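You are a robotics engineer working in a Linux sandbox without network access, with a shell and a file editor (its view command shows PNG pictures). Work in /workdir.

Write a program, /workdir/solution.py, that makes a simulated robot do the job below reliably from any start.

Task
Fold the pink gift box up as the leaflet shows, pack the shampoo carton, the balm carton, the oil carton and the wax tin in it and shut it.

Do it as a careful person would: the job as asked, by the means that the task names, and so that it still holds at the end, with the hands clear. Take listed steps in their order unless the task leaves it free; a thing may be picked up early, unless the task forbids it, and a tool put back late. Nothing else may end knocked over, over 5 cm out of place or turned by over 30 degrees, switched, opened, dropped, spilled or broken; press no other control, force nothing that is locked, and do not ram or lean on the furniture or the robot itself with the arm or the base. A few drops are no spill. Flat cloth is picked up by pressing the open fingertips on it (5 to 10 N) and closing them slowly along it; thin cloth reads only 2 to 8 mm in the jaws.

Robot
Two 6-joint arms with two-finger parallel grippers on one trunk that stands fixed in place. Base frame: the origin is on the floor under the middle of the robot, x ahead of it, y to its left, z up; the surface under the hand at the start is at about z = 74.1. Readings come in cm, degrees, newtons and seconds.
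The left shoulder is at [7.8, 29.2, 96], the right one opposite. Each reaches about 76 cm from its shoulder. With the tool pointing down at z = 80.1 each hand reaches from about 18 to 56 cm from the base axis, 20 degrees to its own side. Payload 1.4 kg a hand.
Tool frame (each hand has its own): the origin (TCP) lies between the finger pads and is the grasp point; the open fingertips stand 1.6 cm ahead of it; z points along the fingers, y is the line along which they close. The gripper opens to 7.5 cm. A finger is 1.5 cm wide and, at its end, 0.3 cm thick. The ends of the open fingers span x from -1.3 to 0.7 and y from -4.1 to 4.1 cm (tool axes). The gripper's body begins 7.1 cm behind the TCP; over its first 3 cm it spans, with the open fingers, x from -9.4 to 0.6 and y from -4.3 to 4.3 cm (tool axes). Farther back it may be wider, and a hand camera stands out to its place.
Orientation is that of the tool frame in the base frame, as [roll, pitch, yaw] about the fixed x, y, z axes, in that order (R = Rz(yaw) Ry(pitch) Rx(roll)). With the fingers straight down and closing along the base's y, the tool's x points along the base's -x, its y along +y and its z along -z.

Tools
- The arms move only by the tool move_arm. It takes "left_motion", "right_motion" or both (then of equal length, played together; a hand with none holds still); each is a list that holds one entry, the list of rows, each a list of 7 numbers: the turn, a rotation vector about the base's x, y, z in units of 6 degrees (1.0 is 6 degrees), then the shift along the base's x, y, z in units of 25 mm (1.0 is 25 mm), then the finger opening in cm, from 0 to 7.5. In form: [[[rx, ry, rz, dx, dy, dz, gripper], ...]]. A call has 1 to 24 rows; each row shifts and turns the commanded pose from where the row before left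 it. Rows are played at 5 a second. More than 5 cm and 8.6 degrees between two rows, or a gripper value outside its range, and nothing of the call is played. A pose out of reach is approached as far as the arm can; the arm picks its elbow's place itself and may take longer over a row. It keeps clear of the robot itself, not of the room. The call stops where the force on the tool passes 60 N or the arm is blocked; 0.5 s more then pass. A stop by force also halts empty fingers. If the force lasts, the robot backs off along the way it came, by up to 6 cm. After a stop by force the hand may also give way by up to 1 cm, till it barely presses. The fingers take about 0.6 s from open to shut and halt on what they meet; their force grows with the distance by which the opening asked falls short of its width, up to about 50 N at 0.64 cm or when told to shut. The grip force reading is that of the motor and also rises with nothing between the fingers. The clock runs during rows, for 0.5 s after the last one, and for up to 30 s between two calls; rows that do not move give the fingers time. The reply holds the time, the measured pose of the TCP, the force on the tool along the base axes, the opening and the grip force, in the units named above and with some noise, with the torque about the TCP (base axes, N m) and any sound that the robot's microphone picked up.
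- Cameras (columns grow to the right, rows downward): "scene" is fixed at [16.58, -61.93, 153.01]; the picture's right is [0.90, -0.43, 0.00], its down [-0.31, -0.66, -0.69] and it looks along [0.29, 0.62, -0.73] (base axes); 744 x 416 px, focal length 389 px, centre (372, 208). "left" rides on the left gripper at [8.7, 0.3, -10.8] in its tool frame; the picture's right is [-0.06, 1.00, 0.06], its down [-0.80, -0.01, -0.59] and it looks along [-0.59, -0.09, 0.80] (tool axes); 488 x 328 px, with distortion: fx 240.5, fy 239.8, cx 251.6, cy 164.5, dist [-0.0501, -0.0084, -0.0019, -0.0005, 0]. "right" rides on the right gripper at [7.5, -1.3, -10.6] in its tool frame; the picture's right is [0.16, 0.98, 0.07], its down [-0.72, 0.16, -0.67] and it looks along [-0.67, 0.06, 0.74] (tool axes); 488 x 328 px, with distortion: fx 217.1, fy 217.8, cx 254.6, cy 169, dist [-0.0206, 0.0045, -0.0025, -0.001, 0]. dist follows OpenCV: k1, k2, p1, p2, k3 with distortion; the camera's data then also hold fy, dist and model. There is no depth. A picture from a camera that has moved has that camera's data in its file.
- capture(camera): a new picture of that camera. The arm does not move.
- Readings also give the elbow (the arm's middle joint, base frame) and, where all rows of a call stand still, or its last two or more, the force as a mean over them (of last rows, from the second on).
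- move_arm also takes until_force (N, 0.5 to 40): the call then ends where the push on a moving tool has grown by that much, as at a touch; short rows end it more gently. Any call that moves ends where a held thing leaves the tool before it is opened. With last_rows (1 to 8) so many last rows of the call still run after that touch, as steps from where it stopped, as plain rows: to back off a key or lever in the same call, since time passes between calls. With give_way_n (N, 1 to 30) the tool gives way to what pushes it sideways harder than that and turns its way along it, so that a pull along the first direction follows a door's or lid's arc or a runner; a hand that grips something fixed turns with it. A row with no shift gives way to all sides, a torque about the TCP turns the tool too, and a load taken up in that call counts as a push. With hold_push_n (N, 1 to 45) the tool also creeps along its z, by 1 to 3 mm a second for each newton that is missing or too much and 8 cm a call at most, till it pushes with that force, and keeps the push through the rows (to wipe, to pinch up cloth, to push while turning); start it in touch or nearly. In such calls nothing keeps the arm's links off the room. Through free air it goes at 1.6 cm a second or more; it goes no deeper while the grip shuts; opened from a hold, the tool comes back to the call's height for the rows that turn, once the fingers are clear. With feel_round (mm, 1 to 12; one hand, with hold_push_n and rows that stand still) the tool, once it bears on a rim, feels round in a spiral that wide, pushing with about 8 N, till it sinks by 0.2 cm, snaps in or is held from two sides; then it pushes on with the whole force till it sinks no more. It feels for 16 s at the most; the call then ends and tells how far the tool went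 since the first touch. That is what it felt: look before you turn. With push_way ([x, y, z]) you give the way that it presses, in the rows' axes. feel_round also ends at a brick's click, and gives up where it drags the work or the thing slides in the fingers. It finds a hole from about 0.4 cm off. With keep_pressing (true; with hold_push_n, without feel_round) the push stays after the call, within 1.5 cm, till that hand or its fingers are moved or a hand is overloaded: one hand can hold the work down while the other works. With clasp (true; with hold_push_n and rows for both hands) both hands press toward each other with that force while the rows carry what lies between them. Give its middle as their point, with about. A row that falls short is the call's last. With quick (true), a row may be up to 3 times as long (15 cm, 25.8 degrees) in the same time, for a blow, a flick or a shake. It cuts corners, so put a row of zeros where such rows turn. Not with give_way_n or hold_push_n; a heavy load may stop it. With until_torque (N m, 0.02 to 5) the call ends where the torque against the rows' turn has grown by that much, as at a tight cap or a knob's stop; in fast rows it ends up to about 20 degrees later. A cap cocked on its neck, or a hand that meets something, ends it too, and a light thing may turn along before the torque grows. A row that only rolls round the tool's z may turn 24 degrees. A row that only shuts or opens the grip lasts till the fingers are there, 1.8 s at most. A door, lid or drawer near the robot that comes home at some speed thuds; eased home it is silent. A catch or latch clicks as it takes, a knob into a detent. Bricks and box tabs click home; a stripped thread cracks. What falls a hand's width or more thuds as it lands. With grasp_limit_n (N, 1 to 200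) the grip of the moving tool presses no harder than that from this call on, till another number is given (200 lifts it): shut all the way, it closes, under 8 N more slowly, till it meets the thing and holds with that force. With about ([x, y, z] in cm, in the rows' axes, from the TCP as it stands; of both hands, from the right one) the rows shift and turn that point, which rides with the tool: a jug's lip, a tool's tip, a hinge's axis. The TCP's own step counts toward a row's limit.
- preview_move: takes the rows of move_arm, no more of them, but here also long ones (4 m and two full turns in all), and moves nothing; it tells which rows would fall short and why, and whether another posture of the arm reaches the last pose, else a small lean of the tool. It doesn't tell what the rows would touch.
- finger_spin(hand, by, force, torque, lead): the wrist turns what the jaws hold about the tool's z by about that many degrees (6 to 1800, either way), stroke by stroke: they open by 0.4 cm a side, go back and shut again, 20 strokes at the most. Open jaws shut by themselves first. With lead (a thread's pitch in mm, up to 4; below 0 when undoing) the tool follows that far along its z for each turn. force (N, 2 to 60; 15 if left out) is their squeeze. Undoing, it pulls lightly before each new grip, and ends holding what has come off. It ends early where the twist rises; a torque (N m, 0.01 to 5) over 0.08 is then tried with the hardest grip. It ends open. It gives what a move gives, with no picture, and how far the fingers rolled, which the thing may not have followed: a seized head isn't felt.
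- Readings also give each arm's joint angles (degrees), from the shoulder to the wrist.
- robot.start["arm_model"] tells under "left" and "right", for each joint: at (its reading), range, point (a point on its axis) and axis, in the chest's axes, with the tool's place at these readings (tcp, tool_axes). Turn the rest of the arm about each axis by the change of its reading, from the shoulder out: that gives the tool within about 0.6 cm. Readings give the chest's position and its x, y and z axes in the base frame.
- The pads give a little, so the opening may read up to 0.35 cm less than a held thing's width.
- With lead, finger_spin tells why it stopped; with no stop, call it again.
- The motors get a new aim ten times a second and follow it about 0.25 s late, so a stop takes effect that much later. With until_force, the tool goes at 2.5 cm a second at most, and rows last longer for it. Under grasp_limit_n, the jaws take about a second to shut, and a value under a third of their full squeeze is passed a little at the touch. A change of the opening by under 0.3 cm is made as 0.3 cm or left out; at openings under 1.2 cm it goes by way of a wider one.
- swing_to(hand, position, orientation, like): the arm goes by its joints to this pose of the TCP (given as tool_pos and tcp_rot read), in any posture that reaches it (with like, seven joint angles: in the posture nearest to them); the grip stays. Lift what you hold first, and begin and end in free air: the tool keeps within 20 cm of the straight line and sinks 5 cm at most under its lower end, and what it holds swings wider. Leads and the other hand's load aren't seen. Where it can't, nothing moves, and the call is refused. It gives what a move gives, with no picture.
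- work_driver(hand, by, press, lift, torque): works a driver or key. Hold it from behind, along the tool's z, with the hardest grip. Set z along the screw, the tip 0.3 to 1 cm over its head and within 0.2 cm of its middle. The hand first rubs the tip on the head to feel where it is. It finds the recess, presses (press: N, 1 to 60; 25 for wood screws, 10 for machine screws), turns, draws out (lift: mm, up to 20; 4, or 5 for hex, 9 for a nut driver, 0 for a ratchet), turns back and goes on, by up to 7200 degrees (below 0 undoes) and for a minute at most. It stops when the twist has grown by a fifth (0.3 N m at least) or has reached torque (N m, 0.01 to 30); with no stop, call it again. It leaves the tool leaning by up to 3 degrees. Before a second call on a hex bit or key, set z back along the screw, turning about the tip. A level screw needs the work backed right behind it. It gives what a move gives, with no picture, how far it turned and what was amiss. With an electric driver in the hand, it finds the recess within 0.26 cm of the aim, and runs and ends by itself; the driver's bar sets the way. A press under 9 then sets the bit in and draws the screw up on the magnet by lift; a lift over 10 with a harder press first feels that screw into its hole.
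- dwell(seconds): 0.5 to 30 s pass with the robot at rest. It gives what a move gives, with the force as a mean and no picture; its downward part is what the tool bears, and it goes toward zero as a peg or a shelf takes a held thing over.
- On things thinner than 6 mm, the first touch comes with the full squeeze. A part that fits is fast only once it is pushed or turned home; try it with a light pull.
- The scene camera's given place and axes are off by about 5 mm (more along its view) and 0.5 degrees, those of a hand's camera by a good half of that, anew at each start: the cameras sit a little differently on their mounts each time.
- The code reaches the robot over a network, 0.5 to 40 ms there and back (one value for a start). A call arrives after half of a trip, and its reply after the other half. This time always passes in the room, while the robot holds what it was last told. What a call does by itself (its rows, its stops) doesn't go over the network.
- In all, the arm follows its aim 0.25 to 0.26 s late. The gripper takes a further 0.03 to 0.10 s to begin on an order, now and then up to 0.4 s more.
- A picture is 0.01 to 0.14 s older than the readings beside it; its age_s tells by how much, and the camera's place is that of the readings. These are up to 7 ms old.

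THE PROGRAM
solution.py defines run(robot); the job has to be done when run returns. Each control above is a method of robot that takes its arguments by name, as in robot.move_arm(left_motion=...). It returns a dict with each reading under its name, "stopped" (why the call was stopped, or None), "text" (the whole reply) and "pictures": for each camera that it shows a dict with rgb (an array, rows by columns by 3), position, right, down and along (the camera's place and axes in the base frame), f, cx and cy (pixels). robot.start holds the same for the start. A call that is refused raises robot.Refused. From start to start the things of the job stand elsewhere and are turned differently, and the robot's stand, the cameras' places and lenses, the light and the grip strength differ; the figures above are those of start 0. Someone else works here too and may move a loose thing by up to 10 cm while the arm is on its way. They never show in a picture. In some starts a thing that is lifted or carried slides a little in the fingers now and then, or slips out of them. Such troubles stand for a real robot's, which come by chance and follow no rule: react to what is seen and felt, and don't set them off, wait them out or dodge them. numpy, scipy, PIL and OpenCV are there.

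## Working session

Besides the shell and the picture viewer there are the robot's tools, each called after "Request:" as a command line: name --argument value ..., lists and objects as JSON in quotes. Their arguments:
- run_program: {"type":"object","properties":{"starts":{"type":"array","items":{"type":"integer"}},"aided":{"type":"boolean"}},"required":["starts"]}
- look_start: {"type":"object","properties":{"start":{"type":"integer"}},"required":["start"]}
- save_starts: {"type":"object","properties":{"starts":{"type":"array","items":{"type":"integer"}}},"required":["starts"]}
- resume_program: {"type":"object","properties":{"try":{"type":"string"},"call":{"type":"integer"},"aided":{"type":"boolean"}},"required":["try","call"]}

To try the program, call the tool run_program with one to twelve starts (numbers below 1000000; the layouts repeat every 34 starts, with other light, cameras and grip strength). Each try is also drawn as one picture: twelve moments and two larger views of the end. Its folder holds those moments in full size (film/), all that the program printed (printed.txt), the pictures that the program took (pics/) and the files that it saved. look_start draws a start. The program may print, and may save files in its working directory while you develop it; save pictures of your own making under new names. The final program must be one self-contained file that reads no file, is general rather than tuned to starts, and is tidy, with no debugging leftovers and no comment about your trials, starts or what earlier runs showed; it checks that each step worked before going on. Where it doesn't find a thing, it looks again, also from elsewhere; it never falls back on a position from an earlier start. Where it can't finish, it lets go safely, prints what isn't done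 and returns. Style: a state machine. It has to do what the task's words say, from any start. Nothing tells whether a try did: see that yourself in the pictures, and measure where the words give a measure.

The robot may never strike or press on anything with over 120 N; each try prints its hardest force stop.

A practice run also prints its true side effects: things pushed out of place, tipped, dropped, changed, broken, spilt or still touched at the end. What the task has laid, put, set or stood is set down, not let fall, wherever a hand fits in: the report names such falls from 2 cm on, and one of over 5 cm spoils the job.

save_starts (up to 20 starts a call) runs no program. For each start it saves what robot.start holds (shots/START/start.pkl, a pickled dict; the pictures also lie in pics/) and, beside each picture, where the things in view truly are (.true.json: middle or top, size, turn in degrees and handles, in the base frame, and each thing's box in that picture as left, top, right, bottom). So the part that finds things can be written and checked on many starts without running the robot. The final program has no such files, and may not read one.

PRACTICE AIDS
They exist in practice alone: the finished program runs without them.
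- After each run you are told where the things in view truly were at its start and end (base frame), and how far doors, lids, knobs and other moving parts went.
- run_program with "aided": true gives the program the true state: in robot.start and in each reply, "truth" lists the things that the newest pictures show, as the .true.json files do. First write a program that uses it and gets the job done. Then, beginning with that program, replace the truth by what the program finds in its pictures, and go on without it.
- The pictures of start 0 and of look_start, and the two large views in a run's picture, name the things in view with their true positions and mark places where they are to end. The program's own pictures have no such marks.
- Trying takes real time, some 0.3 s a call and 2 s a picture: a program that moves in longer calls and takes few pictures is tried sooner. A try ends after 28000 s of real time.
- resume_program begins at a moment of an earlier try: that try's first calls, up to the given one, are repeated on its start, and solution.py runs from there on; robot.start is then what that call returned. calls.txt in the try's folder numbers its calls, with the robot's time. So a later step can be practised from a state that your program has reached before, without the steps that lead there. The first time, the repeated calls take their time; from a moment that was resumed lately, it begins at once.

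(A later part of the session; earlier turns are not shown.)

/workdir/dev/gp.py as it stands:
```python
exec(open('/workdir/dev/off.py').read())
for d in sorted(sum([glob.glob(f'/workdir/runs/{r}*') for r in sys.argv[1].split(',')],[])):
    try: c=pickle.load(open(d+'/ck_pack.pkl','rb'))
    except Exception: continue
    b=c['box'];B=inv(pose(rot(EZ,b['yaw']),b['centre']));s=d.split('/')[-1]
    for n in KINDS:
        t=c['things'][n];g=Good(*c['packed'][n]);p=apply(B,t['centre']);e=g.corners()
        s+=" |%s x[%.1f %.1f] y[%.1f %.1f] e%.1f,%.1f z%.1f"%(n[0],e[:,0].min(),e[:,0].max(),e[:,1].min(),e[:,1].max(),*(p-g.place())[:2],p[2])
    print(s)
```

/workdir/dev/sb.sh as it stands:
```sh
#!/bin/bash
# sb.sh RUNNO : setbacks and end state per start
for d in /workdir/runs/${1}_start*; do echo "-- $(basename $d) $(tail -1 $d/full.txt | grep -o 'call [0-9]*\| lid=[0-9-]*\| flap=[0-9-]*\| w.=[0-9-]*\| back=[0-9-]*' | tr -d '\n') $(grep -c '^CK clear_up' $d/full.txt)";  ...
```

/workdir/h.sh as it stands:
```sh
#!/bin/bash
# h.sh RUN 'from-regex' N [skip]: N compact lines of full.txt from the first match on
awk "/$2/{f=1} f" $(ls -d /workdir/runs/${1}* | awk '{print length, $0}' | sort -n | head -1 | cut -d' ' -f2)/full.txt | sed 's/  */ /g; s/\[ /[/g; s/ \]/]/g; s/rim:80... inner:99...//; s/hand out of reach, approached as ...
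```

Request:
run_program --starts '[2,3,7,14,29,30,31,32,33,6]' --aided true

```text
start 2: the program ran to its end; ended at 1221 s after 818 calls; force stops 0; side effects: none; picture: runs/119_start2/film.png
truly, at the start (base frame, cm): pink gift box middle [42.8, 0.7, 74.9], turned 31.0 degrees; shampoo carton middle [45.7, -30.6, 75.9], turned -92.0 degrees; pink gift box inside top [42.7, 0.9, 75.1], turned 31.0 degrees; balm carton middle [48.9, 32.6, 76.0], turned 150.0 degrees; oil carton middle [31.9, -34.5, 75.8], turned 99.0 degrees; wax tin middle [33.0, 38.3, 75.9], turned 8.0 degrees; pink gift box left side middle [32.9, -5.2, 74.9], turned to 0.0 degrees (shut 90.0, open 0.0); pink gift box left front ear middle [38.5, -14.4, 74.9], turned to -0.0 degrees (shut 90.0, open 0.0); pink gift box left back ear middle [27.6, 3.8, 74.9], turned to 0.0 degrees (shut 90.0, open 0.0); pink gift box left lid wing middle [23.1, 13.2, 74.9], turned to 0.0 degrees (shut 90.0, open 0.0); pink gift box front wall middle [48.2, -8.3, 74.9], turned to -0.0 degrees (shut 90.0, open 0.0); pink gift box wall top middle [49.6, -10.6, 74.9], turned to -0.0 degrees (shut 90.0, open 0.0); pink gift box inner wall middle [50.9, -12.9, 74.9], turned to 0.0 degrees (shut 90.0, open 0.0); pink gift box lid middle [32.3, 18.4, 74.9], turned to 0.0 degrees (shut 90.0, open 0.0); pink gift box back wall middle [37.4, 9.8, 74.9], turned to -0.0 degrees (shut 90.0, open 0.0); pink gift box lid flap middle [27.4, 26.5, 74.9], turned to 0.0 degrees (shut 90.0, open 0.0)
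truly, at the end (base frame, cm): pink gift box middle [40.2, -11.0, 74.9], turned -11.0 degrees; shampoo carton middle [45.7, -30.6, 75.9], turned -92.0 degrees; pink gift box inside top [40.2, -10.8, 75.1], turned -11.0 degrees; balm carton middle [48.9, 32.6, 76.0], turned 150.0 degrees; oil carton middle [31.9, -34.5, 75.8], turned 99.0 degrees; wax tin middle [33.0, 38.3, 75.9], turned 8.0 degrees; pink gift box wall top middle [38.6, -18.7, 79.7], turned to 82.6 degrees (shut 90.0, open 0.0); pink gift box front wall middle [38.6, -19.0, 77.3], turned to 89.4 degrees (shut 90.0, open 0.0); pink gift box inner wall middle [38.7, -18.3, 77.4], turned to 96.4 degrees (shut 90.0, open 0.0); pink gift box lid flap middle [46.1, 18.4, 75.7], turned to 24.0 degrees (shut 90.0, open 0.0); pink gift box left side middle [31.2, -9.1, 77.3], turned to 88.9 degrees (shut 90.0, open 0.0); pink gift box left lid wing middle [34.0, 11.5, 74.9], turned to 0.1 degrees (shut 90.0, open 0.0); pink gift box right side middle [49.2, -12.8, 77.3], turned to 88.7 degrees (shut 90.0, open 0.0); pink gift box lid middle [44.2, 9.2, 74.9], turned to 0.0 degrees (shut 90.0, open 0.0); pink gift box left back ear middle [35.3, -2.1, 77.3], turned to 92.3 degrees (shut 90.0, open 0.0); pink gift box right back ear middle [48.1, -4.6, 77.3], turned to 89.8 degrees (shut 90.0, open 0.0)
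truly, parts that move: pink gift box left side turns from 90 (shut) to 0 (open) degrees: 0 at the start, 0 to 149.5 on the way, 88.9 at the end; pink gift box left front ear turns from 90 (shut) to 0 (open) degrees: -0 at the start, -29.6 to 172 on the way, 89.6 at the end; pink gift box left back ear turns from 90 (shut) to 0 (open) degrees: 0 at the start, -29.9 to 172 on the way, 92.3 at the end; pink gift box left lid wing turns from 90 (shut) to 0 (open) degrees: 0 at the start, 0 to 0.1 on the way, 0.1 at the end; pink gift box front wall turns from 90 (shut) to 0 (open) degrees: -0 at the start, -0.1 to 90.8 on the way, 89.4 at the end; pink gift box wall top turns from 90 (shut) to 0 (open) degrees: -0 at the start, -0.2 to 97.3 on the way, 82.6 at the end; pink gift box inner wall turns from 90 (shut) to 0 (open) degrees: 0 at the start, 0 to 110.4 on the way, 96.4 at the end; pink gift box lid turns from 90 (shut) to 0 (open) degrees: 0 at the start, -0.1 to 1.4 on the way, 0 at the end

start 3: the program ran to its end; ended at 1612 s after 1140 calls; force stops 0; side effects: none; picture: runs/119_start3/film.png
truly, at the start (base frame, cm): pink gift box middle [49.9, -13.9, 73.2], turned -13.0 degrees; shampoo carton middle [48.1, -49.8, 74.1], turned -139.0 degrees; pink gift box inside top [50.0, -13.7, 73.3], turned -13.0 degrees; balm carton middle [37.9, -40.8, 74.2], turned 71.0 degrees; oil carton middle [46.8, 24.7, 74.2], turned -68.0 degrees; wax tin middle [65.0, 21.3, 74.1], turned -34.0 degrees; pink gift box left front ear middle [36.3, -21.8, 73.2], turned to -0.0 degrees (shut 90.0, open 0.0); pink gift box left side middle [38.7, -11.3, 73.2], turned to 0.0 degrees (shut 90.0, open 0.0); pink gift box wall top middle [47.0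, -26.7, 73.2], turned to -0.0 degrees (shut 90.0, open 0.0); pink gift box front wall middle [47.6, -24.1, 73.2], turned to -0.0 degrees (shut 90.0, open 0.0); pink gift box inner wall middle [46.4, -29.3, 73.2], turned to 0.0 degrees (shut 90.0, open 0.0); pink gift box left back ear middle [41.0, -1.1, 73.2], turned to 0.0 degrees (shut 90.0, open 0.0); pink gift box right front ear middle [58.8, -26.9, 73.2], turned to -0.0 degrees (shut 90.0, open 0.0); pink gift box back wall middle [52.3, -3.6, 73.2], turned to -0.0 degrees (shut 90.0, open 0.0); pink gift box right side middle [61.2, -16.4, 73.2], turned to 0.0 degrees (shut 90.0, open 0.0); pink gift box left lid wing middle [44.3, 8.8, 73.2], turned to 0.0 degrees (shut 90.0, open 0.0)
truly, at the end (base frame, cm): pink gift box left side middle [40.0, -13.4, 75.5], turned to 90.2 degrees (shut 90.0, open 0.0); pink gift box left lid wing middle [40.2, -12.8, 75.7], turned to 88.8 degrees (shut 90.0, open 0.0); pink gift box wall top middle [51.3, -17.6, 77.9], turned to 82.7 degrees (shut 90.0, open 0.0); pink gift box front wall middle [51.5, -17.9, 75.5], turned to 89.4 degrees (shut 90.0, open 0.0); pink gift box inner wall middle [51.2, -17.2, 75.6], turned to 96.4 degrees (shut 90.0, open 0.0); pink gift box lid flap middle [51.1, -16.8, 75.3], turned to 84.6 degrees (shut 90.0, open 0.0); pink gift box lid middle [48.3, -9.5, 77.5], turned to 95.0 degrees (shut 90.0, open 0.0); pink gift box back wall middle [45.7, -2.5, 75.5], turned to 87.5 degrees (shut 90.0, open 0.0); pink gift box right side middle [57.2, -7.0, 75.5], turned to 89.7 degrees (shut 90.0, open 0.0)
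truly, parts that move: pink gift box left front ear turns from 90 (shut) to 0 (open) degrees: -0 at the start, -23.5 to 172 on the way, 89.6 at the end; pink gift box left side turns from 90 (shut) to 0 (open) degrees: 0 at the start, 0 to 147.3 on the way, 90.2 at the end; pink gift box wall top turns from 90 (shut) to 0 (open) degrees: -0 at the start, -0.1 to 98.1 on the way, 82.7 at the end; pink gift box front wall turns from 90 (shut) to 0 (open) degrees: -0 at the start, -0.1 to 90.8 on the way, 89.4 at the end; pink gift box inner wall turns from 90 (shut) to 0 (open) degrees: 0 at the start, 0 to 110.4 on the way, 96.4 at the end; pink gift box left back ear turns from 90 (shut) to 0 (open) degrees: 0 at the start, -23.7 to 172 on the way, 91.8 at the end; pink gift box right front ear turns from 90 (shut) to 0 (open) degrees: -0 at the start, -23.3 to 172 on the way, 89.6 at the end; pink gift box back wall turns from 90 (shut) to 0 (open) degrees: -0 at the start, -0.6 to 91 on the way, 87.5 at the end

start 7: the program ran to its end; ended at 1399 s after 984 calls; force stops 0; side effects: none; picture: runs/119_start7/film.png
truly, at the start (base frame, cm): pink gift box middle [42.9, -13.0, 73.2], turned -7.0 degrees; shampoo carton middle [51.4, 25.7, 74.2], turned 101.0 degrees; pink gift box inside top [42.9, -12.8, 73.4], turned -7.0 degrees; balm carton middle [32.1, -44.4, 74.2], turned 142.0 degrees; oil carton middle [49.6, -45.5, 74.2], turned 173.0 degrees; wax tin middle [32.4, 30.9, 74.1], turned 36.0 degrees; pink gift box inner wall middle [40.9, -28.7, 73.2], turned to 0.0 degrees (shut 90.0, open 0.0); pink gift box wall top middle [41.3, -26.1, 73.2], turned to -0.0 degrees (shut 90.0, open 0.0); pink gift box left front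 ear middle [30.1, -22.3, 73.2], turned to -0.0 degrees (shut 90.0, open 0.0); pink gift box front wall middle [41.6, -23.4, 73.2], turned to -0.0 degrees (shut 90.0, open 0.0); pink gift box left back ear middle [32.7, -1.2, 73.2], turned to 0.0 degrees (shut 90.0, open 0.0); pink gift box left lid wing middle [34.9, 9.0, 73.2], turned to 0.0 degrees (shut 90.0, open 0.0); pink gift box right front ear middle [53.0, -25.0, 73.2], turned to -0.0 degrees (shut 90.0, open 0.0); pink gift box left side middle [31.4, -11.6, 73.2], turned to 0.0 degrees (shut 90.0, open 0.0); pink gift box back wall middle [44.1, -2.5, 73.2], turned to -0.0 degrees (shut 90.0, open 0.0); pink gift box lid middle [45.3, 7.4, 73.2], turned to 0.0 degrees (shut 90.0, open 0.0)
truly, at the end (base frame, cm): pink gift box middle [36.7, -17.1, 73.2], turned -8.0 degrees; pink gift box inside top [36.7, -16.9, 73.4], turned -8.0 degrees; pink gift box wall top middle [35.6, -24.8, 78.0], turned to 81.0 degrees (shut 90.0, open 0.0); pink gift box front wall middle [35.6, -25.2, 75.6], turned to 89.5 degrees (shut 90.0, open 0.0); pink gift box inner wall middle [35.7, -24.5, 75.7], turned to 98.0 degrees (shut 90.0, open 0.0); pink gift box lid flap middle [35.8, -24.0, 75.7], turned to 85.8 degrees (shut 90.0, open 0.0); pink gift box lid middle [36.8, -16.4, 77.8], turned to 93.9 degrees (shut 90.0, open 0.0); pink gift box left lid wing middle [28.3, -15.4, 76.0], turned to 94.3 degrees (shut 90.0, open 0.0); pink gift box left side middle [27.6, -15.8, 75.6], turned to 89.4 degrees (shut 90.0, open 0.0); pink gift box right side middle [45.8, -18.3, 75.6], turned to 89.4 degrees (shut 90.0, open 0.0); pink gift box left back ear middle [31.3, -8.4, 75.6], turned to 89.4 degrees (shut 90.0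, open 0.0); pink gift box back wall middle [37.8, -8.9, 75.6], turned to 87.4 degrees (shut 90.0, open 0.0); leaflet middle [69.7, -14.3, 86.4], turned -93.0 degrees
truly, parts that move: pink gift box inner wall turns from 90 (shut) to 0 (open) degrees: 0 at the start, 0 to 110.4 on the way, 98 at the end; pink gift box wall top turns from 90 (shut) to 0 (open) degrees: -0 at the start, -0.1 to 100.5 on the way, 81 at the end; pink gift box left front ear turns from 90 (shut) to 0 (open) degrees: -0 at the start, -31.4 to 172 on the way, 89.6 at the end; pink gift box front wall turns from 90 (shut) to 0 (open) degrees: -0 at the start, -1.1 to 90.7 on the way, 89.5 at the end; pink gift box left back ear turns from 90 (shut) to 0 (open) degrees: 0 at the start, -31.8 to 172 on the way, 89.4 at the end; pink gift box left lid wing turns from 90 (shut) to 0 (open) degrees: 0 at the start, 0 to 172 on the way, 94.3 at the end; pink gift box right front ear turns from 90 (shut) to 0 (open) degrees: -0 at the start, -29.6 to 172 on the way, 89.8 at the end; pink gift box left side turns from 90 (shut) to 0 (open) degrees: 0 at the start, 0 to 149.7 on the way, 89.4 at the end

start 14: the program ran to its end; ended at 1853 s after 1363 calls; force stops 0; side effects: none; picture: runs/119_start14/film.png
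truly, at the start (base frame, cm): pink gift box middle [39.6, -3.4, 74.2], turned -9.0 degrees; shampoo carton middle [37.3, -35.5, 75.2], turned -90.0 degrees; pink gift box inside top [39.6, -3.3, 74.4], turned -9.0 degrees; balm carton middle [54.0, 34.3, 75.1], turned 18.0 degrees; oil carton middle [52.1, -31.5, 75.1], turned -6.0 degrees; wax tin middle [44.3, 46.0, 75.2], turned -179.0 degrees; pink gift box left lid wing middle [32.6, 18.8, 74.2], turned to 0.0 degrees (shut 90.0, open 0.0); pink gift box lid middle [42.9, 16.8, 74.2], turned to 0.0 degrees (shut 90.0, open 0.0); pink gift box left back ear middle [29.9, 8.8, 74.2], turned to 0.0 degrees (shut 90.0, open 0.0); pink gift box lid flap middle [44.4, 26.3, 74.2], turned to 0.0 degrees (shut 90.0, open 0.0); pink gift box back wall middle [41.3, 7.0, 74.2], turned to -0.0 degrees (shut 90.0, open 0.0); pink gift box left front ear middle [26.5, -12.2, 74.2], turned to -0.0 degrees (shut 90.0, open 0.0); pink gift box wall top middle [37.5, -16.5, 74.2], turned to -0.0 degrees (shut 90.0, open 0.0); pink gift box right lid wing middle [53.3, 15.5, 74.2], turned to 0.0 degrees (shut 90.0, open 0.0); pink gift box front wall middle [37.9, -13.8, 74.2], turned to -0.0 degrees (shut 90.0, open 0.0); pink gift box inner wall middle [37.0, -19.1, 74.2], turned to 0.0 degrees (shut 90.0, open 0.0)
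truly, at the end (base frame, cm): pink gift box middle [37.7, -0.5, 74.2], turned -29.0 degrees; shampoo carton middle [41.6, 2.0, 75.5], turned -34.0 degrees; pink gift box inside top [37.7, -0.3, 74.4], turned -29.0 degrees; balm carton middle [33.4, 2.9, 75.4], turned -119.0 degrees; oil carton middle [41.3, -5.5, 75.4], turned 57.0 degrees; wax tin middle [37.6, -1.4, 75.5], turned 117.0 degrees; pink gift box left lid wing middle [34.4, 11.2, 85.4], turned to 98.1 degrees (shut 90.0, open 0.0); pink gift box wall top middle [33.9, -7.4, 79.0], turned to 81.0 degrees (shut 90.0, open 0.0); pink gift box lid middle [42.7, 8.7, 85.3], turned to 49.9 degrees (shut 90.0, open 0.0); pink gift box lid flap middle [41.5, 6.4, 93.8], turned to 55.1 degrees (shut 90.0, open 0.0); pink gift box front wall middle [33.7, -7.7, 76.6], turned to 89.5 degrees (shut 90.0, open 0.0); pink gift box inner wall middle [34.1, -7.0, 76.7], turned to 98.0 degrees (shut 90.0, open 0.0); pink gift box left back ear middle [35.8, 9.5, 76.5], turned to 89.3 degrees (shut 90.0, open 0.0); pink gift box right side middle [45.6, -4.9, 76.6], turned to 91.6 degrees (shut 90.0, open 0.0); pink gift box back wall middle [42.4, 8.1, 76.0], turned to 46.8 degrees (shut 90.0, open 0.0); pink gift box right lid wing middle [49.4, 2.9, 85.4], turned to 92.8 degrees (shut 90.0, open 0.0)
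truly, parts that move: pink gift box left lid wing turns from 90 (shut) to 0 (open) degrees: 0 at the start, 0 to 172 on the way, 98.1 at the end; pink gift box lid turns from 90 (shut) to 0 (open) degrees: 0 at the start, -0.3 to 85.8 on the way, 49.9 at the end; pink gift box left back ear turns from 90 (shut) to 0 (open) degrees: 0 at the start, -77.3 to 172 on the way, 89.3 at the end; pink gift box lid flap turns from 90 (shut) to 0 (open) degrees: 0 at the start, 0 to 109.9 on the way, 55.1 at the end; pink gift box back wall turns from 90 (shut) to 0 (open) degrees: -0 at the start, -0.4 to 90.6 on the way, 46.8 at the end; pink gift box left front ear turns from 90 (shut) to 0 (open) degrees: -0 at the start, -76.9 to 172 on the way, 89.6 at the end; pink gift box wall top turns from 90 (shut) to 0 (open) degrees: -0 at the start, -0 to 112.9 on the way, 81 at the end; pink gift box right lid wing turns from 90 (shut) to 0 (open) degrees: 0 at the start, 0 to 168.3 on the way, 92.8 at the end

start 29: the program ran to its end; ended at 1833 s after 1308 calls; force stops 0; side effects: none; picture: runs/119_start29/film.png
truly, at the start (base frame, cm): pink gift box middle [40.8, -14.3, 73.2], turned 41.0 degrees; shampoo carton middle [43.7, -45.2, 74.1], turned -48.0 degrees; pink gift box inside top [40.7, -14.1, 73.4], turned 41.0 degrees; balm carton middle [49.4, 35.5, 74.2], turned 38.0 degrees; oil carton middle [32.3, -38.5, 74.2], turned -117.0 degrees; wax tin middle [43.9, 14.4, 74.2], turned 159.0 degrees; pink gift box left side middle [32.1, -21.8, 73.2], turned to 0.0 degrees (shut 90.0, open 0.0); pink gift box left front ear middle [39.1, -29.9, 73.2], turned to -0.0 degrees (shut 90.0, open 0.0); pink gift box left back ear middle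 [25.2, -13.9, 73.2], turned to 0.0 degrees (shut 90.0, open 0.0); pink gift box front wall middle [47.7, -22.2, 73.2], turned to -0.0 degrees (shut 90.0, open 0.0); pink gift box wall top middle [49.4, -24.3, 73.2], turned to -0.0 degrees (shut 90.0, open 0.0); pink gift box inner wall middle [51.2, -26.3, 73.2], turned to -0.0 degrees (shut 90.0, open 0.0); pink gift box back wall middle [33.9, -6.3, 73.2], turned to -0.0 degrees (shut 90.0, open 0.0); pink gift box left lid wing middle [19.2, -5.4, 73.2], turned to 0.0 degrees (shut 90.0, open 0.0); pink gift box right side middle [49.5, -6.7, 73.2], turned to 0.0 degrees (shut 90.0, open 0.0); pink gift box right front ear middle [56.5, -14.9, 73.2], turned to -0.0 degrees (shut 90.0, open 0.0)
truly, at the end (base frame, cm): pink gift box wall top middle [41.0, -25.4, 78.0], turned to 86.7 degrees (shut 90.0, open 0.0); pink gift box front wall middle [41.0, -25.7, 75.6], turned to 89.4 degrees (shut 90.0, open 0.0); pink gift box inner wall middle [41.0, -25.0, 75.7], turned to 92.5 degrees (shut 90.0, open 0.0); pink gift box lid flap middle [41.0, -24.5, 75.4], turned to 84.5 degrees (shut 90.0, open 0.0); pink gift box left side middle [31.6, -17.8, 75.6], turned to 89.6 degrees (shut 90.0, open 0.0); pink gift box left lid wing middle [32.2, -17.3, 75.8], turned to 95.3 degrees (shut 90.0, open 0.0); pink gift box lid middle [40.7, -16.8, 77.6], turned to 95.0 degrees (shut 90.0, open 0.0); pink gift box right side middle [49.9, -17.2, 75.6], turned to 89.6 degrees (shut 90.0, open 0.0); pink gift box back wall middle [40.5, -9.3, 75.6], turned to 87.5 degrees (shut 90.0, open 0.0)
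truly, parts that move: pink gift box left side turns from 90 (shut) to 0 (open) degrees: 0 at the start, 0 to 151.5 on the way, 89.6 at the end; pink gift box left front ear turns from 90 (shut) to 0 (open) degrees: -0 at the start, -36.7 to 172 on the way, 89.6 at the end; pink gift box left back ear turns from 90 (shut) to 0 (open) degrees: 0 at the start, -37 to 172 on the way, 89.4 at the end; pink gift box front wall turns from 90 (shut) to 0 (open) degrees: -0 at the start, -3.7 to 90.6 on the way, 89.4 at the end; pink gift box wall top turns from 90 (shut) to 0 (open) degrees: -0 at the start, -0.2 to 110.8 on the way, 86.7 at the end; pink gift box inner wall turns from 90 (shut) to 0 (open) degrees: -0 at the start, -0 to 109.8 on the way, 92.5 at the end; pink gift box back wall turns from 90 (shut) to 0 (open) degrees: -0 at the start, -0.6 to 90.7 on the way, 87.5 at the end; pink gift box left lid wing turns from 90 (shut) to 0 (open) degrees: 0 at the start, 0 to 172 on the way, 95.3 at the end

start 30: the program ran to its end; ended at 1393 s after 1002 calls; force stops 0; side effects: none; picture: runs/119_start30/film.png
truly, at the start (base frame, cm): pink gift box middle [48.2, -3.1, 73.9], turned 20.0 degrees; shampoo carton middle [54.9, -33.8, 75.0], turned -164.0 degrees; pink gift box inside top [48.1, -3.0, 74.1], turned 20.0 degrees; balm carton middle [35.6, -42.8, 74.8], turned 167.0 degrees; oil carton middle [37.9, 41.2, 74.9], turned 2.0 degrees; wax tin middle [50.1, 32.6, 75.0], turned -49.0 degrees; pink gift box left lid wing middle [31.1, 12.8, 73.9], turned to 0.0 degrees (shut 90.0, open 0.0); pink gift box left front ear middle [41.1, -17.2, 73.9], turned to -0.0 degrees (shut 90.0, open 0.0); pink gift box left side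 middle [37.3, -7.1, 73.9], turned to 0.0 degrees (shut 90.0, open 0.0); pink gift box left back ear middle [33.7, 2.7, 73.9], turned to 0.0 degrees (shut 90.0, open 0.0); pink gift box lid middle [41.1, 16.1, 73.9], turned to 0.0 degrees (shut 90.0, open 0.0); pink gift box back wall middle [44.5, 6.7, 73.9], turned to -0.0 degrees (shut 90.0, open 0.0); pink gift box front wall middle [51.8, -13.0, 73.9], turned to -0.0 degrees (shut 90.0, open 0.0); pink gift box lid flap middle [37.8, 25.1, 73.9], turned to 0.0 degrees (shut 90.0, open 0.0); pink gift box wall top middle [52.7, -15.5, 73.9], turned to -0.0 degrees (shut 90.0, open 0.0); pink gift box inner wall middle [53.6, -18.0, 73.9], turned to 0.0 degrees (shut 90.0, open 0.0)
truly, at the end (base frame, cm): pink gift box wall top middle [38.7, -8.0, 78.7], turned to 83.2 degrees (shut 90.0, open 0.0); pink gift box left back ear middle [36.0, 8.8, 76.3], turned to 89.6 degrees (shut 90.0, open 0.0); pink gift box front wall middle [38.6, -8.3, 76.3], turned to 89.4 degrees (shut 90.0, open 0.0); pink gift box lid flap middle [38.8, -7.2, 76.5], turned to 86.3 degrees (shut 90.0, open 0.0); pink gift box back wall middle [42.5, 7.7, 76.3], turned to 87.4 degrees (shut 90.0, open 0.0); pink gift box left lid wing middle [32.2, 2.1, 76.7], turned to 90.2 degrees (shut 90.0, open 0.0); pink gift box left side middle [31.6, 1.8, 76.3], turned to 90.1 degrees (shut 90.0, open 0.0); pink gift box lid middle [40.7, 0.3, 78.5], turned to 93.4 degrees (shut 90.0, open 0.0); pink gift box right side middle [49.4, -2.5, 76.3], turned to 89.3 degrees (shut 90.0, open 0.0)
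truly, parts that move: pink gift box left lid wing turns from 90 (shut) to 0 (open) degrees: 0 at the start, 0 to 158.1 on the way, 90.2 at the end; pink gift box left front ear turns from 90 (shut) to 0 (open) degrees: -0 at the start, -42.8 to 172 on the way, 89.6 at the end; pink gift box left side turns from 90 (shut) to 0 (open) degrees: 0 at the start, 0 to 152.9 on the way, 90.1 at the end; pink gift box left back ear turns from 90 (shut) to 0 (open) degrees: 0 at the start, -43.2 to 172 on the way, 89.6 at the end; pink gift box lid turns from 90 (shut) to 0 (open) degrees: 0 at the start, -0.2 to 93.4 on the way, 93.4 at the end; pink gift box back wall turns from 90 (shut) to 0 (open) degrees: -0 at the start, -0.5 to 90.6 on the way, 87.4 at the end; pink gift box front wall turns from 90 (shut) to 0 (open) degrees: -0 at the start, -0.2 to 90.7 on the way, 89.4 at the end; pink gift box lid flap turns from 90 (shut) to 0 (open) degrees: 0 at the start, 0 to 123 on the way, 86.3 at the end

start 31: the program ran to its end; ended at 1595 s after 1174 calls; force stops 1, the hardest at 112 N; side effects: none; picture: runs/119_start31/film.png
truly, at the start (base frame, cm): pink gift box middle [47.2, -1.2, 73.8], turned -2.0 degrees; shampoo carton middle [49.6, -28.5, 74.9], turned 110.0 degrees; pink gift box inside top [47.2, -1.0, 74.0], turned -2.0 degrees; balm carton middle [62.9, -21.6, 74.8], turned 68.0 degrees; oil carton middle [42.7, 46.1, 74.8], turned -145.0 degrees; wax tin middle [50.9, 43.3, 74.7], turned -76.0 degrees; pink gift box left lid wing middle [37.3, 19.9, 73.8], turned to 0.0 degrees (shut 90.0, open 0.0); pink gift box left back ear middle [36.0, 9.6, 73.8], turned to 0.0 degrees (shut 90.0, open 0.0); pink gift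 box lid middle [47.8, 19.3, 73.8], turned to 0.0 degrees (shut 90.0, open 0.0); pink gift box lid flap middle [48.0, 28.9, 73.8], turned to 0.0 degrees (shut 90.0, open 0.0); pink gift box back wall middle [47.5, 9.3, 73.8], turned to -0.0 degrees (shut 90.0, open 0.0); pink gift box left side middle [35.7, -0.9, 73.8], turned to 0.0 degrees (shut 90.0, open 0.0); pink gift box right lid wing middle [58.3, 19.3, 73.8], turned to 0.0 degrees (shut 90.0, open 0.0); pink gift box right back ear middle [59.0, 8.9, 73.8], turned to 0.0 degrees (shut 90.0, open 0.0); pink gift box inner wall middle [46.7, -17.1, 73.8], turned to 0.0 degrees (shut 90.0, open 0.0); pink gift box left front ear middle [35.4, -11.6, 73.8], turned to -0.0 degrees (shut 90.0, open 0.0)
truly, at the end (base frame, cm): pink gift box left side middle [41.0, -13.0, 76.2], turned to 91.6 degrees (shut 90.0, open 0.0); pink gift box left lid wing middle [41.2, -12.5, 76.7], turned to 92.5 degrees (shut 90.0, open 0.0); pink gift box wall top middle [52.7, -15.5, 78.6], turned to 87.4 degrees (shut 90.0, open 0.0); pink gift box front wall middle [52.9, -15.8, 76.2], turned to 89.4 degrees (shut 90.0, open 0.0); pink gift box inner wall middle [52.5, -15.2, 76.3], turned to 92.8 degrees (shut 90.0, open 0.0); pink gift box lid flap middle [52.3, -14.9, 76.5], turned to 85.3 degrees (shut 90.0, open 0.0); pink gift box lid middle [48.6, -8.0, 78.5], turned to 93.2 degrees (shut 90.0, open 0.0); pink gift box back wall middle [44.9, -1.4, 76.2], turned to 87.3 degrees (shut 90.0, open 0.0); dryer nozzle middle [12.1, 69.3, 77.4], turned 1.0 degrees; pink gift box right side middle [57.0, -4.2, 76.2], turned to 89.3 degrees (shut 90.0, open 0.0)
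truly, parts that move: pink gift box left lid wing turns from 90 (shut) to 0 (open) degrees: 0 at the start, 0 to 172 on the way, 92.5 at the end; pink gift box left back ear turns from 90 (shut) to 0 (open) degrees: 0 at the start, -77.4 to 172 on the way, 95.9 at the end; pink gift box lid turns from 90 (shut) to 0 (open) degrees: 0 at the start, -1.1 to 93.2 on the way, 93.2 at the end; pink gift box lid flap turns from 90 (shut) to 0 (open) degrees: 0 at the start, 0 to 110.1 on the way, 85.3 at the end; pink gift box back wall turns from 90 (shut) to 0 (open) degrees: -0 at the start, -1.7 to 90.6 on the way, 87.3 at the end; pink gift box left side turns from 90 (shut) to 0 (open) degrees: 0 at the start, 0 to 162.2 on the way, 91.6 at the end; pink gift box right lid wing turns from 90 (shut) to 0 (open) degrees: 0 at the start, 0 to 172 on the way, 93.4 at the end; pink gift box right back ear turns from 90 (shut) to 0 (open) degrees: 0 at the start, -49.6 to 172 on the way, 89.7 at the end

start 32: the program ran to its end; ended at 1304 s after 970 calls; force stops 0; side effects: none; picture: runs/119_start32/film.png
truly, at the start (base frame, cm): pink gift box middle [39.2, -4.1, 73.7], turned 13.0 degrees; shampoo carton middle [51.6, 31.5, 74.7], turned -60.0 degrees; pink gift box inside top [39.1, -3.9, 73.9], turned 13.0 degrees; balm carton middle [26.9, 36.9, 74.7], turned 19.0 degrees; oil carton middle [58.7, -35.8, 74.6], turned -162.0 degrees; wax tin middle [41.3, -39.7, 74.7], turned 163.0 degrees; pink gift box left front ear middle [30.4, -17.1, 73.7], turned to -0.0 degrees (shut 90.0, open 0.0); pink gift box front wall middle [41.5, -14.3, 73.7], turned to -0.0 degrees (shut 90.0, open 0.0); pink gift box wall top middle [42.1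, -17.0, 73.7], turned to -0.0 degrees (shut 90.0, open 0.0); pink gift box inner wall middle [42.7, -19.5, 73.7], turned to 0.0 degrees (shut 90.0, open 0.0); pink gift box lid middle [34.6, 15.9, 73.7], turned to 0.0 degrees (shut 90.0, open 0.0); pink gift box left side middle [27.9, -6.6, 73.7], turned to 0.0 degrees (shut 90.0, open 0.0); pink gift box left lid wing middle [24.3, 13.9, 73.7], turned to 0.0 degrees (shut 90.0, open 0.0); pink gift box back wall middle [36.8, 6.2, 73.7], turned to -0.0 degrees (shut 90.0, open 0.0); pink gift box left back ear middle [25.6, 3.6, 73.7], turned to 0.0 degrees (shut 90.0, open 0.0); pink gift box lid flap middle [32.5, 25.3, 73.7], turned to 0.0 degrees (shut 90.0, open 0.0)
truly, at the end (base frame, cm): pink gift box inside top [36.4, -8.7, 73.9], turned -10.0 degrees; pink gift box wall top middle [35.0, -16.6, 78.4], turned to 87.5 degrees (shut 90.0, open 0.0); pink gift box front wall middle [35.0, -16.9, 76.1], turned to 89.4 degrees (shut 90.0, open 0.0); pink gift box inner wall middle [35.1, -16.2, 76.1], turned to 91.6 degrees (shut 90.0, open 0.0); pink gift box lid flap middle [35.2, -15.8, 76.2], turned to 86.0 degrees (shut 90.0, open 0.0); pink gift box lid middle [36.5, -8.2, 78.3], turned to 93.7 degrees (shut 90.0, open 0.0); pink gift box right side middle [45.4, -10.5, 76.1], turned to 89.4 degrees (shut 90.0, open 0.0); pink gift box left side middle [27.4, -7.2, 76.1], turned to 89.4 degrees (shut 90.0, open 0.0); pink gift box back wall middle [37.9, -0.7, 76.1], turned to 87.4 degrees (shut 90.0, open 0.0); pink gift box left back ear middle [31.4, 0.0, 76.1], turned to 89.5 degrees (shut 90.0, open 0.0)
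truly, parts that move: pink gift box left front ear turns from 90 (shut) to 0 (open) degrees: -0 at the start, -30.4 to 172 on the way, 89.6 at the end; pink gift box front wall turns from 90 (shut) to 0 (open) degrees: -0 at the start, -0.1 to 91 on the way, 89.4 at the end; pink gift box wall top turns from 90 (shut) to 0 (open) degrees: -0 at the start, -0.1 to 108.9 on the way, 87.5 at the end; pink gift box inner wall turns from 90 (shut) to 0 (open) degrees: 0 at the start, 0 to 110.2 on the way, 91.6 at the end; pink gift box lid turns from 90 (shut) to 0 (open) degrees: 0 at the start, -1.1 to 93.7 on the way, 93.7 at the end; pink gift box left side turns from 90 (shut) to 0 (open) degrees: 0 at the start, 0 to 149.5 on the way, 89.4 at the end; pink gift box left lid wing turns from 90 (shut) to 0 (open) degrees: 0 at the start, 0 to 164.9 on the way, 91.1 at the end; pink gift box back wall turns from 90 (shut) to 0 (open) degrees: -0 at the start, -1.5 to 90.6 on the way, 87.4 at the end

start 33: the program ran to its end; ended at 1808 s after 1302 calls; force stops 0; side effects: none; picture: runs/119_start33/film.png
truly, at the start (base frame, cm): pink gift box middle [44.7, -6.8, 73.7], turned -2.0 degrees; shampoo carton middle [59.7, -41.8, 74.6], turned -74.0 degrees; pink gift box inside top [44.8, -6.6, 73.9], turned -2.0 degrees; balm carton middle [40.7, -33.0, 74.7], turned 122.0 degrees; oil carton middle [55.5, 32.4, 74.7], turned -14.0 degrees; wax tin middle [40.1, 34.1, 74.7], turned 70.0 degrees; pink gift box inner wall middle [44.2, -22.6, 73.7], turned to 0.0 degrees (shut 90.0, open 0.0); pink gift box wall top middle [44.3, -20.0, 73.7], turned to -0.0 degrees (shut 90.0, open 0.0); pink gift box front wall middle [44.4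, -17.3, 73.7], turned to -0.0 degrees (shut 90.0, open 0.0); pink gift box left front ear middle [32.9, -17.1, 73.7], turned to -0.0 degrees (shut 90.0, open 0.0); pink gift box left lid wing middle [35.0, 14.4, 73.7], turned to 0.0 degrees (shut 90.0, open 0.0); pink gift box left back ear middle [33.6, 4.1, 73.7], turned to 0.0 degrees (shut 90.0, open 0.0); pink gift box lid middle [45.5, 13.7, 73.7], turned to 0.0 degrees (shut 90.0, open 0.0); pink gift box right front ear middle [55.8, -17.9, 73.7], turned to -0.0 degrees (shut 90.0, open 0.0); pink gift box left side middle [33.2, -6.3, 73.7], turned to 0.0 degrees (shut 90.0, open 0.0); pink gift box back wall middle [45.1, 3.7, 73.7], turned to -0.0 degrees (shut 90.0, open 0.0)
truly, at the end (base frame, cm): pink gift box wall top middle [42.8, -16.1, 78.5], turned to 79.8 degrees (shut 90.0, open 0.0); pink gift box front wall middle [42.8, -16.4, 76.1], turned to 89.5 degrees (shut 90.0, open 0.0); pink gift box inner wall middle [42.8, -15.7, 76.2], turned to 99.2 degrees (shut 90.0, open 0.0); pink gift box lid flap middle [42.8, -15.2, 76.2], turned to 85.9 degrees (shut 90.0, open 0.0); pink gift box left side middle [33.5, -8.3, 76.1], turned to 89.8 degrees (shut 90.0, open 0.0); pink gift box left lid wing middle [34.2, -7.9, 76.4], turned to 95.2 degrees (shut 90.0, open 0.0); pink gift box lid middle [42.7, -7.5, 78.3], turned to 93.7 degrees (shut 90.0, open 0.0); pink gift box right side middle [51.9, -8.1, 76.1], turned to 89.4 degrees (shut 90.0, open 0.0); pink gift box back wall middle [42.6, 0.1, 76.1], turned to 87.4 degrees (shut 90.0, open 0.0)
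truly, parts that move: pink gift box inner wall turns from 90 (shut) to 0 (open) degrees: 0 at the start, 0 to 108.1 on the way, 99.2 at the end; pink gift box wall top turns from 90 (shut) to 0 (open) degrees: -0 at the start, -0 to 101.8 on the way, 79.8 at the end; pink gift box front wall turns from 90 (shut) to 0 (open) degrees: -0 at the start, -0.1 to 91.2 on the way, 89.5 at the end; pink gift box left front ear turns from 90 (shut) to 0 (open) degrees: -0 at the start, -27.9 to 172 on the way, 89.6 at the end; pink gift box left lid wing turns from 90 (shut) to 0 (open) degrees: 0 at the start, 0 to 172 on the way, 95.2 at the end; pink gift box left back ear turns from 90 (shut) to 0 (open) degrees: 0 at the start, -28.2 to 172 on the way, 89.4 at the end; pink gift box lid turns from 90 (shut) to 0 (open) degrees: 0 at the start, -0.2 to 93.8 on the way, 93.7 at the end; pink gift box right front ear turns from 90 (shut) to 0 (open) degrees: -0 at the start, -26.1 to 172 on the way, 89.6 at the end

start 6: the program ran to its end; ended at 1368 s after 1258 calls; force stops 0; side effects: none; picture: runs/119_start6/film.png
truly, at the start (base frame, cm): pink gift box middle [50.7, 5.0, 74.1], turned 0.0 degrees; shampoo carton middle [42.9, 43.4, 75.0], turned 44.0 degrees; pink gift box inside top [50.7, 5.2, 74.3], turned 0.0 degrees; balm carton middle [38.0, -36.3, 75.1], turned -124.0 degrees; oil carton middle [59.1, -35.0, 75.1], turned 164.0 degrees; wax tin middle [32.5, -5.3, 75.1], turned -33.0 degrees; pink gift box left back ear middle [39.2, 15.5, 74.1], turned to 0.0 degrees (shut 90.0, open 0.0); pink gift box left side middle [39.2, 5.0, 74.1], turned to 0.0 degrees (shut 90.0, open 0.0); pink gift box left lid wing middle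 [40.2, 25.8, 74.1], turned to 0.0 degrees (shut 90.0, open 0.0); pink gift box back wall middle [50.7, 15.6, 74.1], turned to -0.0 degrees (shut 90.0, open 0.0); pink gift box left front ear middle [39.2, -5.7, 74.1], turned to -0.0 degrees (shut 90.0, open 0.0); pink gift box lid middle [50.7, 25.6, 74.1], turned to 0.0 degrees (shut 90.0, open 0.0); pink gift box inner wall middle [50.7, -10.8, 74.1], turned to 0.0 degrees (shut 90.0, open 0.0); pink gift box front wall middle [50.7, -5.5, 74.1], turned to -0.0 degrees (shut 90.0, open 0.0); pink gift box wall top middle [50.7, -8.2, 74.1], turned to -0.0 degrees (shut 90.0, open 0.0); pink gift box lid flap middle [50.6, 35.1, 74.1], turned to 0.0 degrees (shut 90.0, open 0.0)
truly, at the end (base frame, cm): pink gift box middle [36.9, -2.1, 74.1], turned 30.0 degrees; shampoo carton middle [42.9, 43.4, 75.0], turned 44.0 degrees; pink gift box inside top [36.8, -2.0, 74.3], turned 30.0 degrees; balm carton middle [38.0, -36.3, 75.1], turned -124.0 degrees; oil carton middle [59.1, -35.0, 75.1], turned 164.0 degrees; wax tin middle [36.4, -24.1, 75.1], turned -129.0 degrees; pink gift box left front ear middle [33.7, -16.3, 76.4], turned to -9.1 degrees (shut 90.0, open 0.0); pink gift box right lid wing middle [35.7, 21.2, 74.1], turned to 0.2 degrees (shut 90.0, open 0.0); pink gift box front wall middle [42.1, -11.3, 74.1], turned to 0.2 degrees (shut 90.0, open 0.0); pink gift box left side middle [28.8, -6.8, 76.5], turned to 84.8 degrees (shut 90.0, open 0.0); pink gift box wall top middle [43.4, -13.6, 74.1], turned to 0.0 degrees (shut 90.0, open 0.0); pink gift box right back ear middle [41.7, 12.7, 74.2], turned to 0.9 degrees (shut 90.0, open 0.0); pink gift box inner wall middle [44.8, -15.9, 74.1], turned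 to 0.0 degrees (shut 90.0, open 0.0); pink gift box lid middle [26.7, 15.7, 74.1], turned to -0.1 degrees (shut 90.0, open 0.0); pink gift box back wall middle [31.7, 7.0, 74.1], turned to 0.0 degrees (shut 90.0, open 0.0); pink gift box lid flap middle [22.0, 24.0, 74.1], turned to 0.0 degrees (shut 90.0, open 0.0)
truly, parts that move: pink gift box left back ear turns from 90 (shut) to 0 (open) degrees: 0 at the start, -24.2 to 0.4 on the way, -9.1 at the end; pink gift box left side turns from 90 (shut) to 0 (open) degrees: 0 at the start, 0 to 144.4 on the way, 84.8 at the end; pink gift box left lid wing turns from 90 (shut) to 0 (open) degrees: 0 at the start, 0 to 0.1 on the way, 0.1 at the end; pink gift box back wall turns from 90 (shut) to 0 (open) degrees: -0 at the start, -0.4 to 0.3 on the way, 0 at the end; pink gift box left front ear turns from 90 (shut) to 0 (open) degrees: -0 at the start, -24.2 to -0 on the way, -9.1 at the end; pink gift box lid turns from 90 (shut) to 0 (open) degrees: 0 at the start, -0.3 to 0.2 on the way, -0.1 at the end; pink gift box inner wall turns from 90 (shut) to 0 (open) degrees: 0 at the start, 0 to 0 on the way, 0 at the end; pink gift box front wall turns from 90 (shut) to 0 (open) degrees: -0 at the start, -0 to 0.5 on the way, 0.2 at the end
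```

```bash
cd /workdir; dev/sb.sh 119
```

```text
-- 119_start14 call 1363 w-=98 lid=50 flap=55 back=47 w+=93 0
4 the back wall did not come up swing_lid ['shut', 'swing_lid']
1 the lid does not come down set_ajar ['shut', 'tuck_flap', 'set_ajar']
|b x[-7.2 -3.2] y[-4.6 6.5] z1.2 |s x[-3.2 7.6] y[2.5 7.8] z1.3 |o x[4.6 7.5] y[-5.5 2.4] z1.2 |w x[-2.3 3.1] y[-4.6 0.8] z1.3
-- 119_start2 call 818 flap=24 w+=1 0
6 the box has been moved look_again ['raise_back', 'f', 'raise_lid']
|b x[-7.6 -2.9] y[-3.6 6.4] z1.3 |s x[-2.0 7.6] y[2.4 6.8] z1.2 |o x[4.6 7.4] y[-6.3 2.0] z1.3 |w x[-1.9 3.2] y[-4.6 0.3] z1.3
-- 119_start29 call 1308 back=88 w-=95 w+=92 lid=95 flap=84 1
1 the box has been moved look_again ['raise_back', 'f', 'raise_lid']
1 the left arm was stopped after_stop ['pack', 'f', 'stow']
4 the balm carton is not in the jaws pick ['pack', 'f', 'pick']
1 the wax tin is not where it was confirm ['pack', 'f', 'pick']
|b x[-7.6 -2.9] y[-3.6 6.4] z1.3 |s x[-2.0 7.6] y[2.4 6.8] z1.2 |o x[4.6 7.4] y[-6.3 2.0] z1.3 |w x[-1.9 3.2] y[-4.6 0.3] z1.3
-- 119_start3 call 1140 back=88 w-=89 flap=85 lid=95 w+=89 1
1 the right arm was stopped after_stop ['pack', 'f', 'pick']
|b x[-7.5 -3.8] y[-4.9 5.5] z1.3 |s x[-3.3 5.8] y[2.3 6.7] z1.2 |o x[4.6 7.3] y[-5.9 2.3] z1.3 |w x[-2.3 2.6] y[-4.1 0.7] z1.3
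-- 119_start30 call 1002 w-=90 lid=93 back=87 flap=86 w+=97 1
1 the balm carton is not where it was confirm ['pack', 'f', 'pick']
|b x[-7.5 -3.6] y[-4.6 5.5] z1.2 |s x[-3.6 5.8] y[2.7 6.9] z1.4 |o x[4.6 7.1] y[-4.8 2.7] z1.3 |w x[-2.5 2.6] y[-4.3 0.8] z1.4
-- 119_start31 call 1174 w-=92 lid=93 flap=85 back=87 w+=93 1
1 the left arm was stopped after_stop ['fold_ears', 'f', 'turn_ear']
|b x[-6.9 -3.2] y[-5.0 5.5] z1.3 |s x[-3.1 6.4] y[2.8 7.2] z1.4 |o x[4.9 7.6] y[-5.1 2.2] z1.3 |w x[-1.7 3.4] y[-4.2 1.0] z1.2
-- 119_start32 call 970 lid=94 w-=91 back=87 flap=86 w+=94 1
|b x[-7.8 -3.6] y[-5.4 5.8] z1.3 |s x[-3.6 6.4] y[2.5 7.4] z1.3 |o x[4.2 6.8] y[-4.7 2.9] z1.2 |w x[-2.7 2.4] y[-4.4 0.7] z1.3
-- 119_start33 call 1302 w-=95 lid=94 back=87 flap=86 w+=95 1
1 the box has crept away crease ['fold_sides', 'crease']
1 the front wall did not come up curl_front ['fold_front', 'f', 'curl_front']
|b x[-7.5 -3.8] y[-4.9 5.5] z1.3 |s x[-3.3 5.8] y[2.3 6.7] z1.2 |o x[4.6 7.3] y[-5.9 2.3] z1.3 |w x[-2.3 2.6] y[-4.1 0.7] z1.3
-- 119_start6 call 1258 0
1 the box has crept away crease ['fold_sides', 'crease']
9 the card's edge slips off the finger count_slip ['fold_sides', 'crease', 'count_slip']
-- 119_start7 call 984 w-=94 back=87 lid=94 flap=86 w+=95 1
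1 the shampoo carton is not where it was confirm ['pack', 'f', 'pick']
|b x[-7.6 -3.7] y[-5.3 5.5] z1.3 |s x[-3.7 6.7] y[2.6 7.1] z1.3 |o x[4.7 7.9] y[-5.6 2.4] z1.3 |w x[-2.4 2.8] y[-4.4 0.8] z1.2
```

```bash
cd /workdir; cp -r src dev/old/src_119; C='s/  */ /g; s/\[ /[/g; s/ \]/]/g'; ./h.sh 119_start2 '== raise_back' 400 | grep -v "^ [lr] \[" | head -34; echo; grep -B9 -A3 "SETBACK the left arm" runs/119_start31/full.txt | sed "$C" | cut -c1-200
```

```text
== raise_back
 crack left flap 0 -90 4 3.8 2.7
 look#52 c507 l 0.83 [0.3 -0.2 -0.1 0.3] 
 look#53 c535 ls 0.80 [0.1 0. -0.1 0.1] flap:17/16
 ratchet left flap 0 -90 4 3.8 55
 look#54 c546 ls 0.82 [0.1 -0.1 -0.1 0.1] flap:26/24
 look#55 c552 lrs 0.93 [0.2 -0.1 -0.1 0.3] 
 press right [3.0, -3.0, 0.3] 0 -20 3.0 14
 raise_lid left back 0 -90 4 flap 32
 look#56 c560 lrs 0.32 [0.2 0.1 -0.1 -0.1] 
 look#57 c563 lrs 0.29 [0.2 0.2 -0.1 -0.1] lid:13/1 back:-1/3
SETBACK the box has been moved look_again ['raise_back', 'f', 'raise_lid']
 cpu 27
== recover
 realign right [0.1 0.5 -0.3 -0.1 -0.2 -0.] [-0. 0.1 0.3 -0.3 0.1 -0.1] False
 look#58 c575 lrs 0.83 [0.1 -0. -0.1 0.1] lid:1/0 back:0/0
 look#59 c585 0.00 [0.1 -0.1 -0.2 0.3] lid:1/0 back:0/0
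 look#60 c588 lrs 0.89 [0.1 -0.1 -0.2 0.3] 
 look#61 c593 lrs 0.82 [0.1 -0.1 -0.2 0.3] 
 cpu 25
== raise_back
 look#62 c598 lrs 0.93 [0.1 -0.1 -0.2 0.3] 
 press right [3.0, -3.0, 0.3] 0 -20 3.0 14
 raise_lid left back 0 -90 4 flap 32
 look#63 c606 lrs 0.30 [0.1 -0.1 -0.2 0.3] 
 look#64 c609 lrs 0.28 [0.1 -0. -0.2 0.3] lid:14/1 back:-3/3
SETBACK the box has been moved look_again ['raise_back', 'f', 'raise_lid']
 cpu 15
== recover
 look#65 c620 lrs 0.83 [-0.1 0. -0.2 -0.] lid:1/0 back:0/0
 look#66 c630 0.00 [-0. -0.1 -0.3 0.1] lid:0/0 back:0/0
 look#67 c633 lrs 0.89 [-0. -0.1 -0.3 0.1] 
 look#68 c638 lrs 0.83 [-0. -0.1 -0.3 0.1] 
 cpu 17

 turn_ear left back ear- -90 0 36 178
 l [-8. 11.3 6.1] m [-0. -0.1 -0.1] F [1 0 2] g3.1/0 
 look#53 c438 l 0.74 [-0.1 -0.3 0. 0.] 
 l [-8.1 11.4 2.1] m [-0.1 0. -0.1] F [0 0 -1] g3.1/0 
 l [-8.1 11.4 2.1] m [-0.2 0. -0.1] F [-1 0 0] g3.1/0 
 l [-8. 11.4 2.1] m [-0. 0.1 -0.1] F [1 0 1] g3.1/0 
 l [-6.7 5.8 2.3] m [-0.3 -0.1 0.1] F [2 -3 -1] g3.3/0 be-=132
 >> stopped in row 9 (right hand): the force on the tool passed its limit at 112 N (the readings are from after the stop); the commanded pose is now the measured one [-0.1, -0.4, 1.6] [0.3, 0.0, -0.8]
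 l [-9.9 5.1 2.1] m [-1. 0.5 -0.1] F [0 0 -2] g0.6/36 be-=172 back=-2 s-=92 front=2 box=41.9,-0.3,0,t2
SETBACK the left arm was stopped after_stop ['fold_ears', 'f', 'turn_ear']
 cpu 37
== recover
 l [-10.2 5.8 1.6] m [-0. -0.2 0.] F [2 -2 1] g0.6/14 
```

```bash
cd /workdir && ./h.sh 119_start14 '== shut' 20
```

```text
== shut
 l [-0. 33.3 7.6] m [-0. -0.1 0.1] F [0 0 1] g0.2/0 
 r [-0.9 -12.2 8.1] m [0. 0.1 -0.] F [2 1 0] g0.2/0 
 look#96 c958 lrs 0.85 [0.3 -0.1 0.1 0.8] be+:86/74
 r [-0.2 -9.7 0.9] m [-0.2 -0.1 -0.1] F [0 0 -1] g0.2/0 
 r [-0.1 -9.7 0.9] m [-0.1 -0.1 -0.1] F [0 0 0] g0.2/0 
 r [0. -9.7 1.] m [0. -0.1 0.] F [0 2 0] g0.2/0 
 r [0.1 -9.1 0.5] m [0.1 -0.4 0.3] F [-3 3 -8] g0.1/0 
 raise_lid left back 0 -90 35 lid 28.2
 l [-0.1 32.8 7.7] m [-0.1 0.1 0.1] F [0 0 -1] g0.2/0 
 look#97 c966 lrs 0.87 [0.3 -0.1 0.1 0.8] be+:84/74
 l [-0.4 32.7 0.5] m [-0.4 0. -0.3] F [2 -2 -2] g0.2/0 
 l [-0.4 32.7 0.5] m [-0.4 -0. -0.3] F [2 -1 0] g0.2/0 
 l [0.2 32.7 0.8] m [0.2 -0. -0.] F [-1 1 1] g0.2/0 
 l [0.1 32.8 0.5] m [0.1 0.1 0.2] F [3 -2 -5] g0.2/0 
 l [-0.1 19.9 13.4] m [-0.1 -0. -0.] F [-2 0 4] g0.2/0 lid=38 back=18 s+=88 box=39.9,-8.2,-1,t2
 l [0.1 14.5 3.2] m [0.1 0.1 0.2] F [1 -3 0] g0.2/0 lid=31 be+=78 box=39.9,-8.2,-1,t0
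 l [0.1 11. 5.2] m [0.1 4.1 -1.6] F [7 -18 -14] g0.1/0 lid=79 be-=104 back=36 be+=99
 look#98 c977 lrs 0.85 [0.3 -0.1 0.1 0.1] lid:76/79 be-:89/104 back:39/36 be+:84/99
SETBACK the back wall did not come up swing_lid ['shut', 'swing_lid']
```

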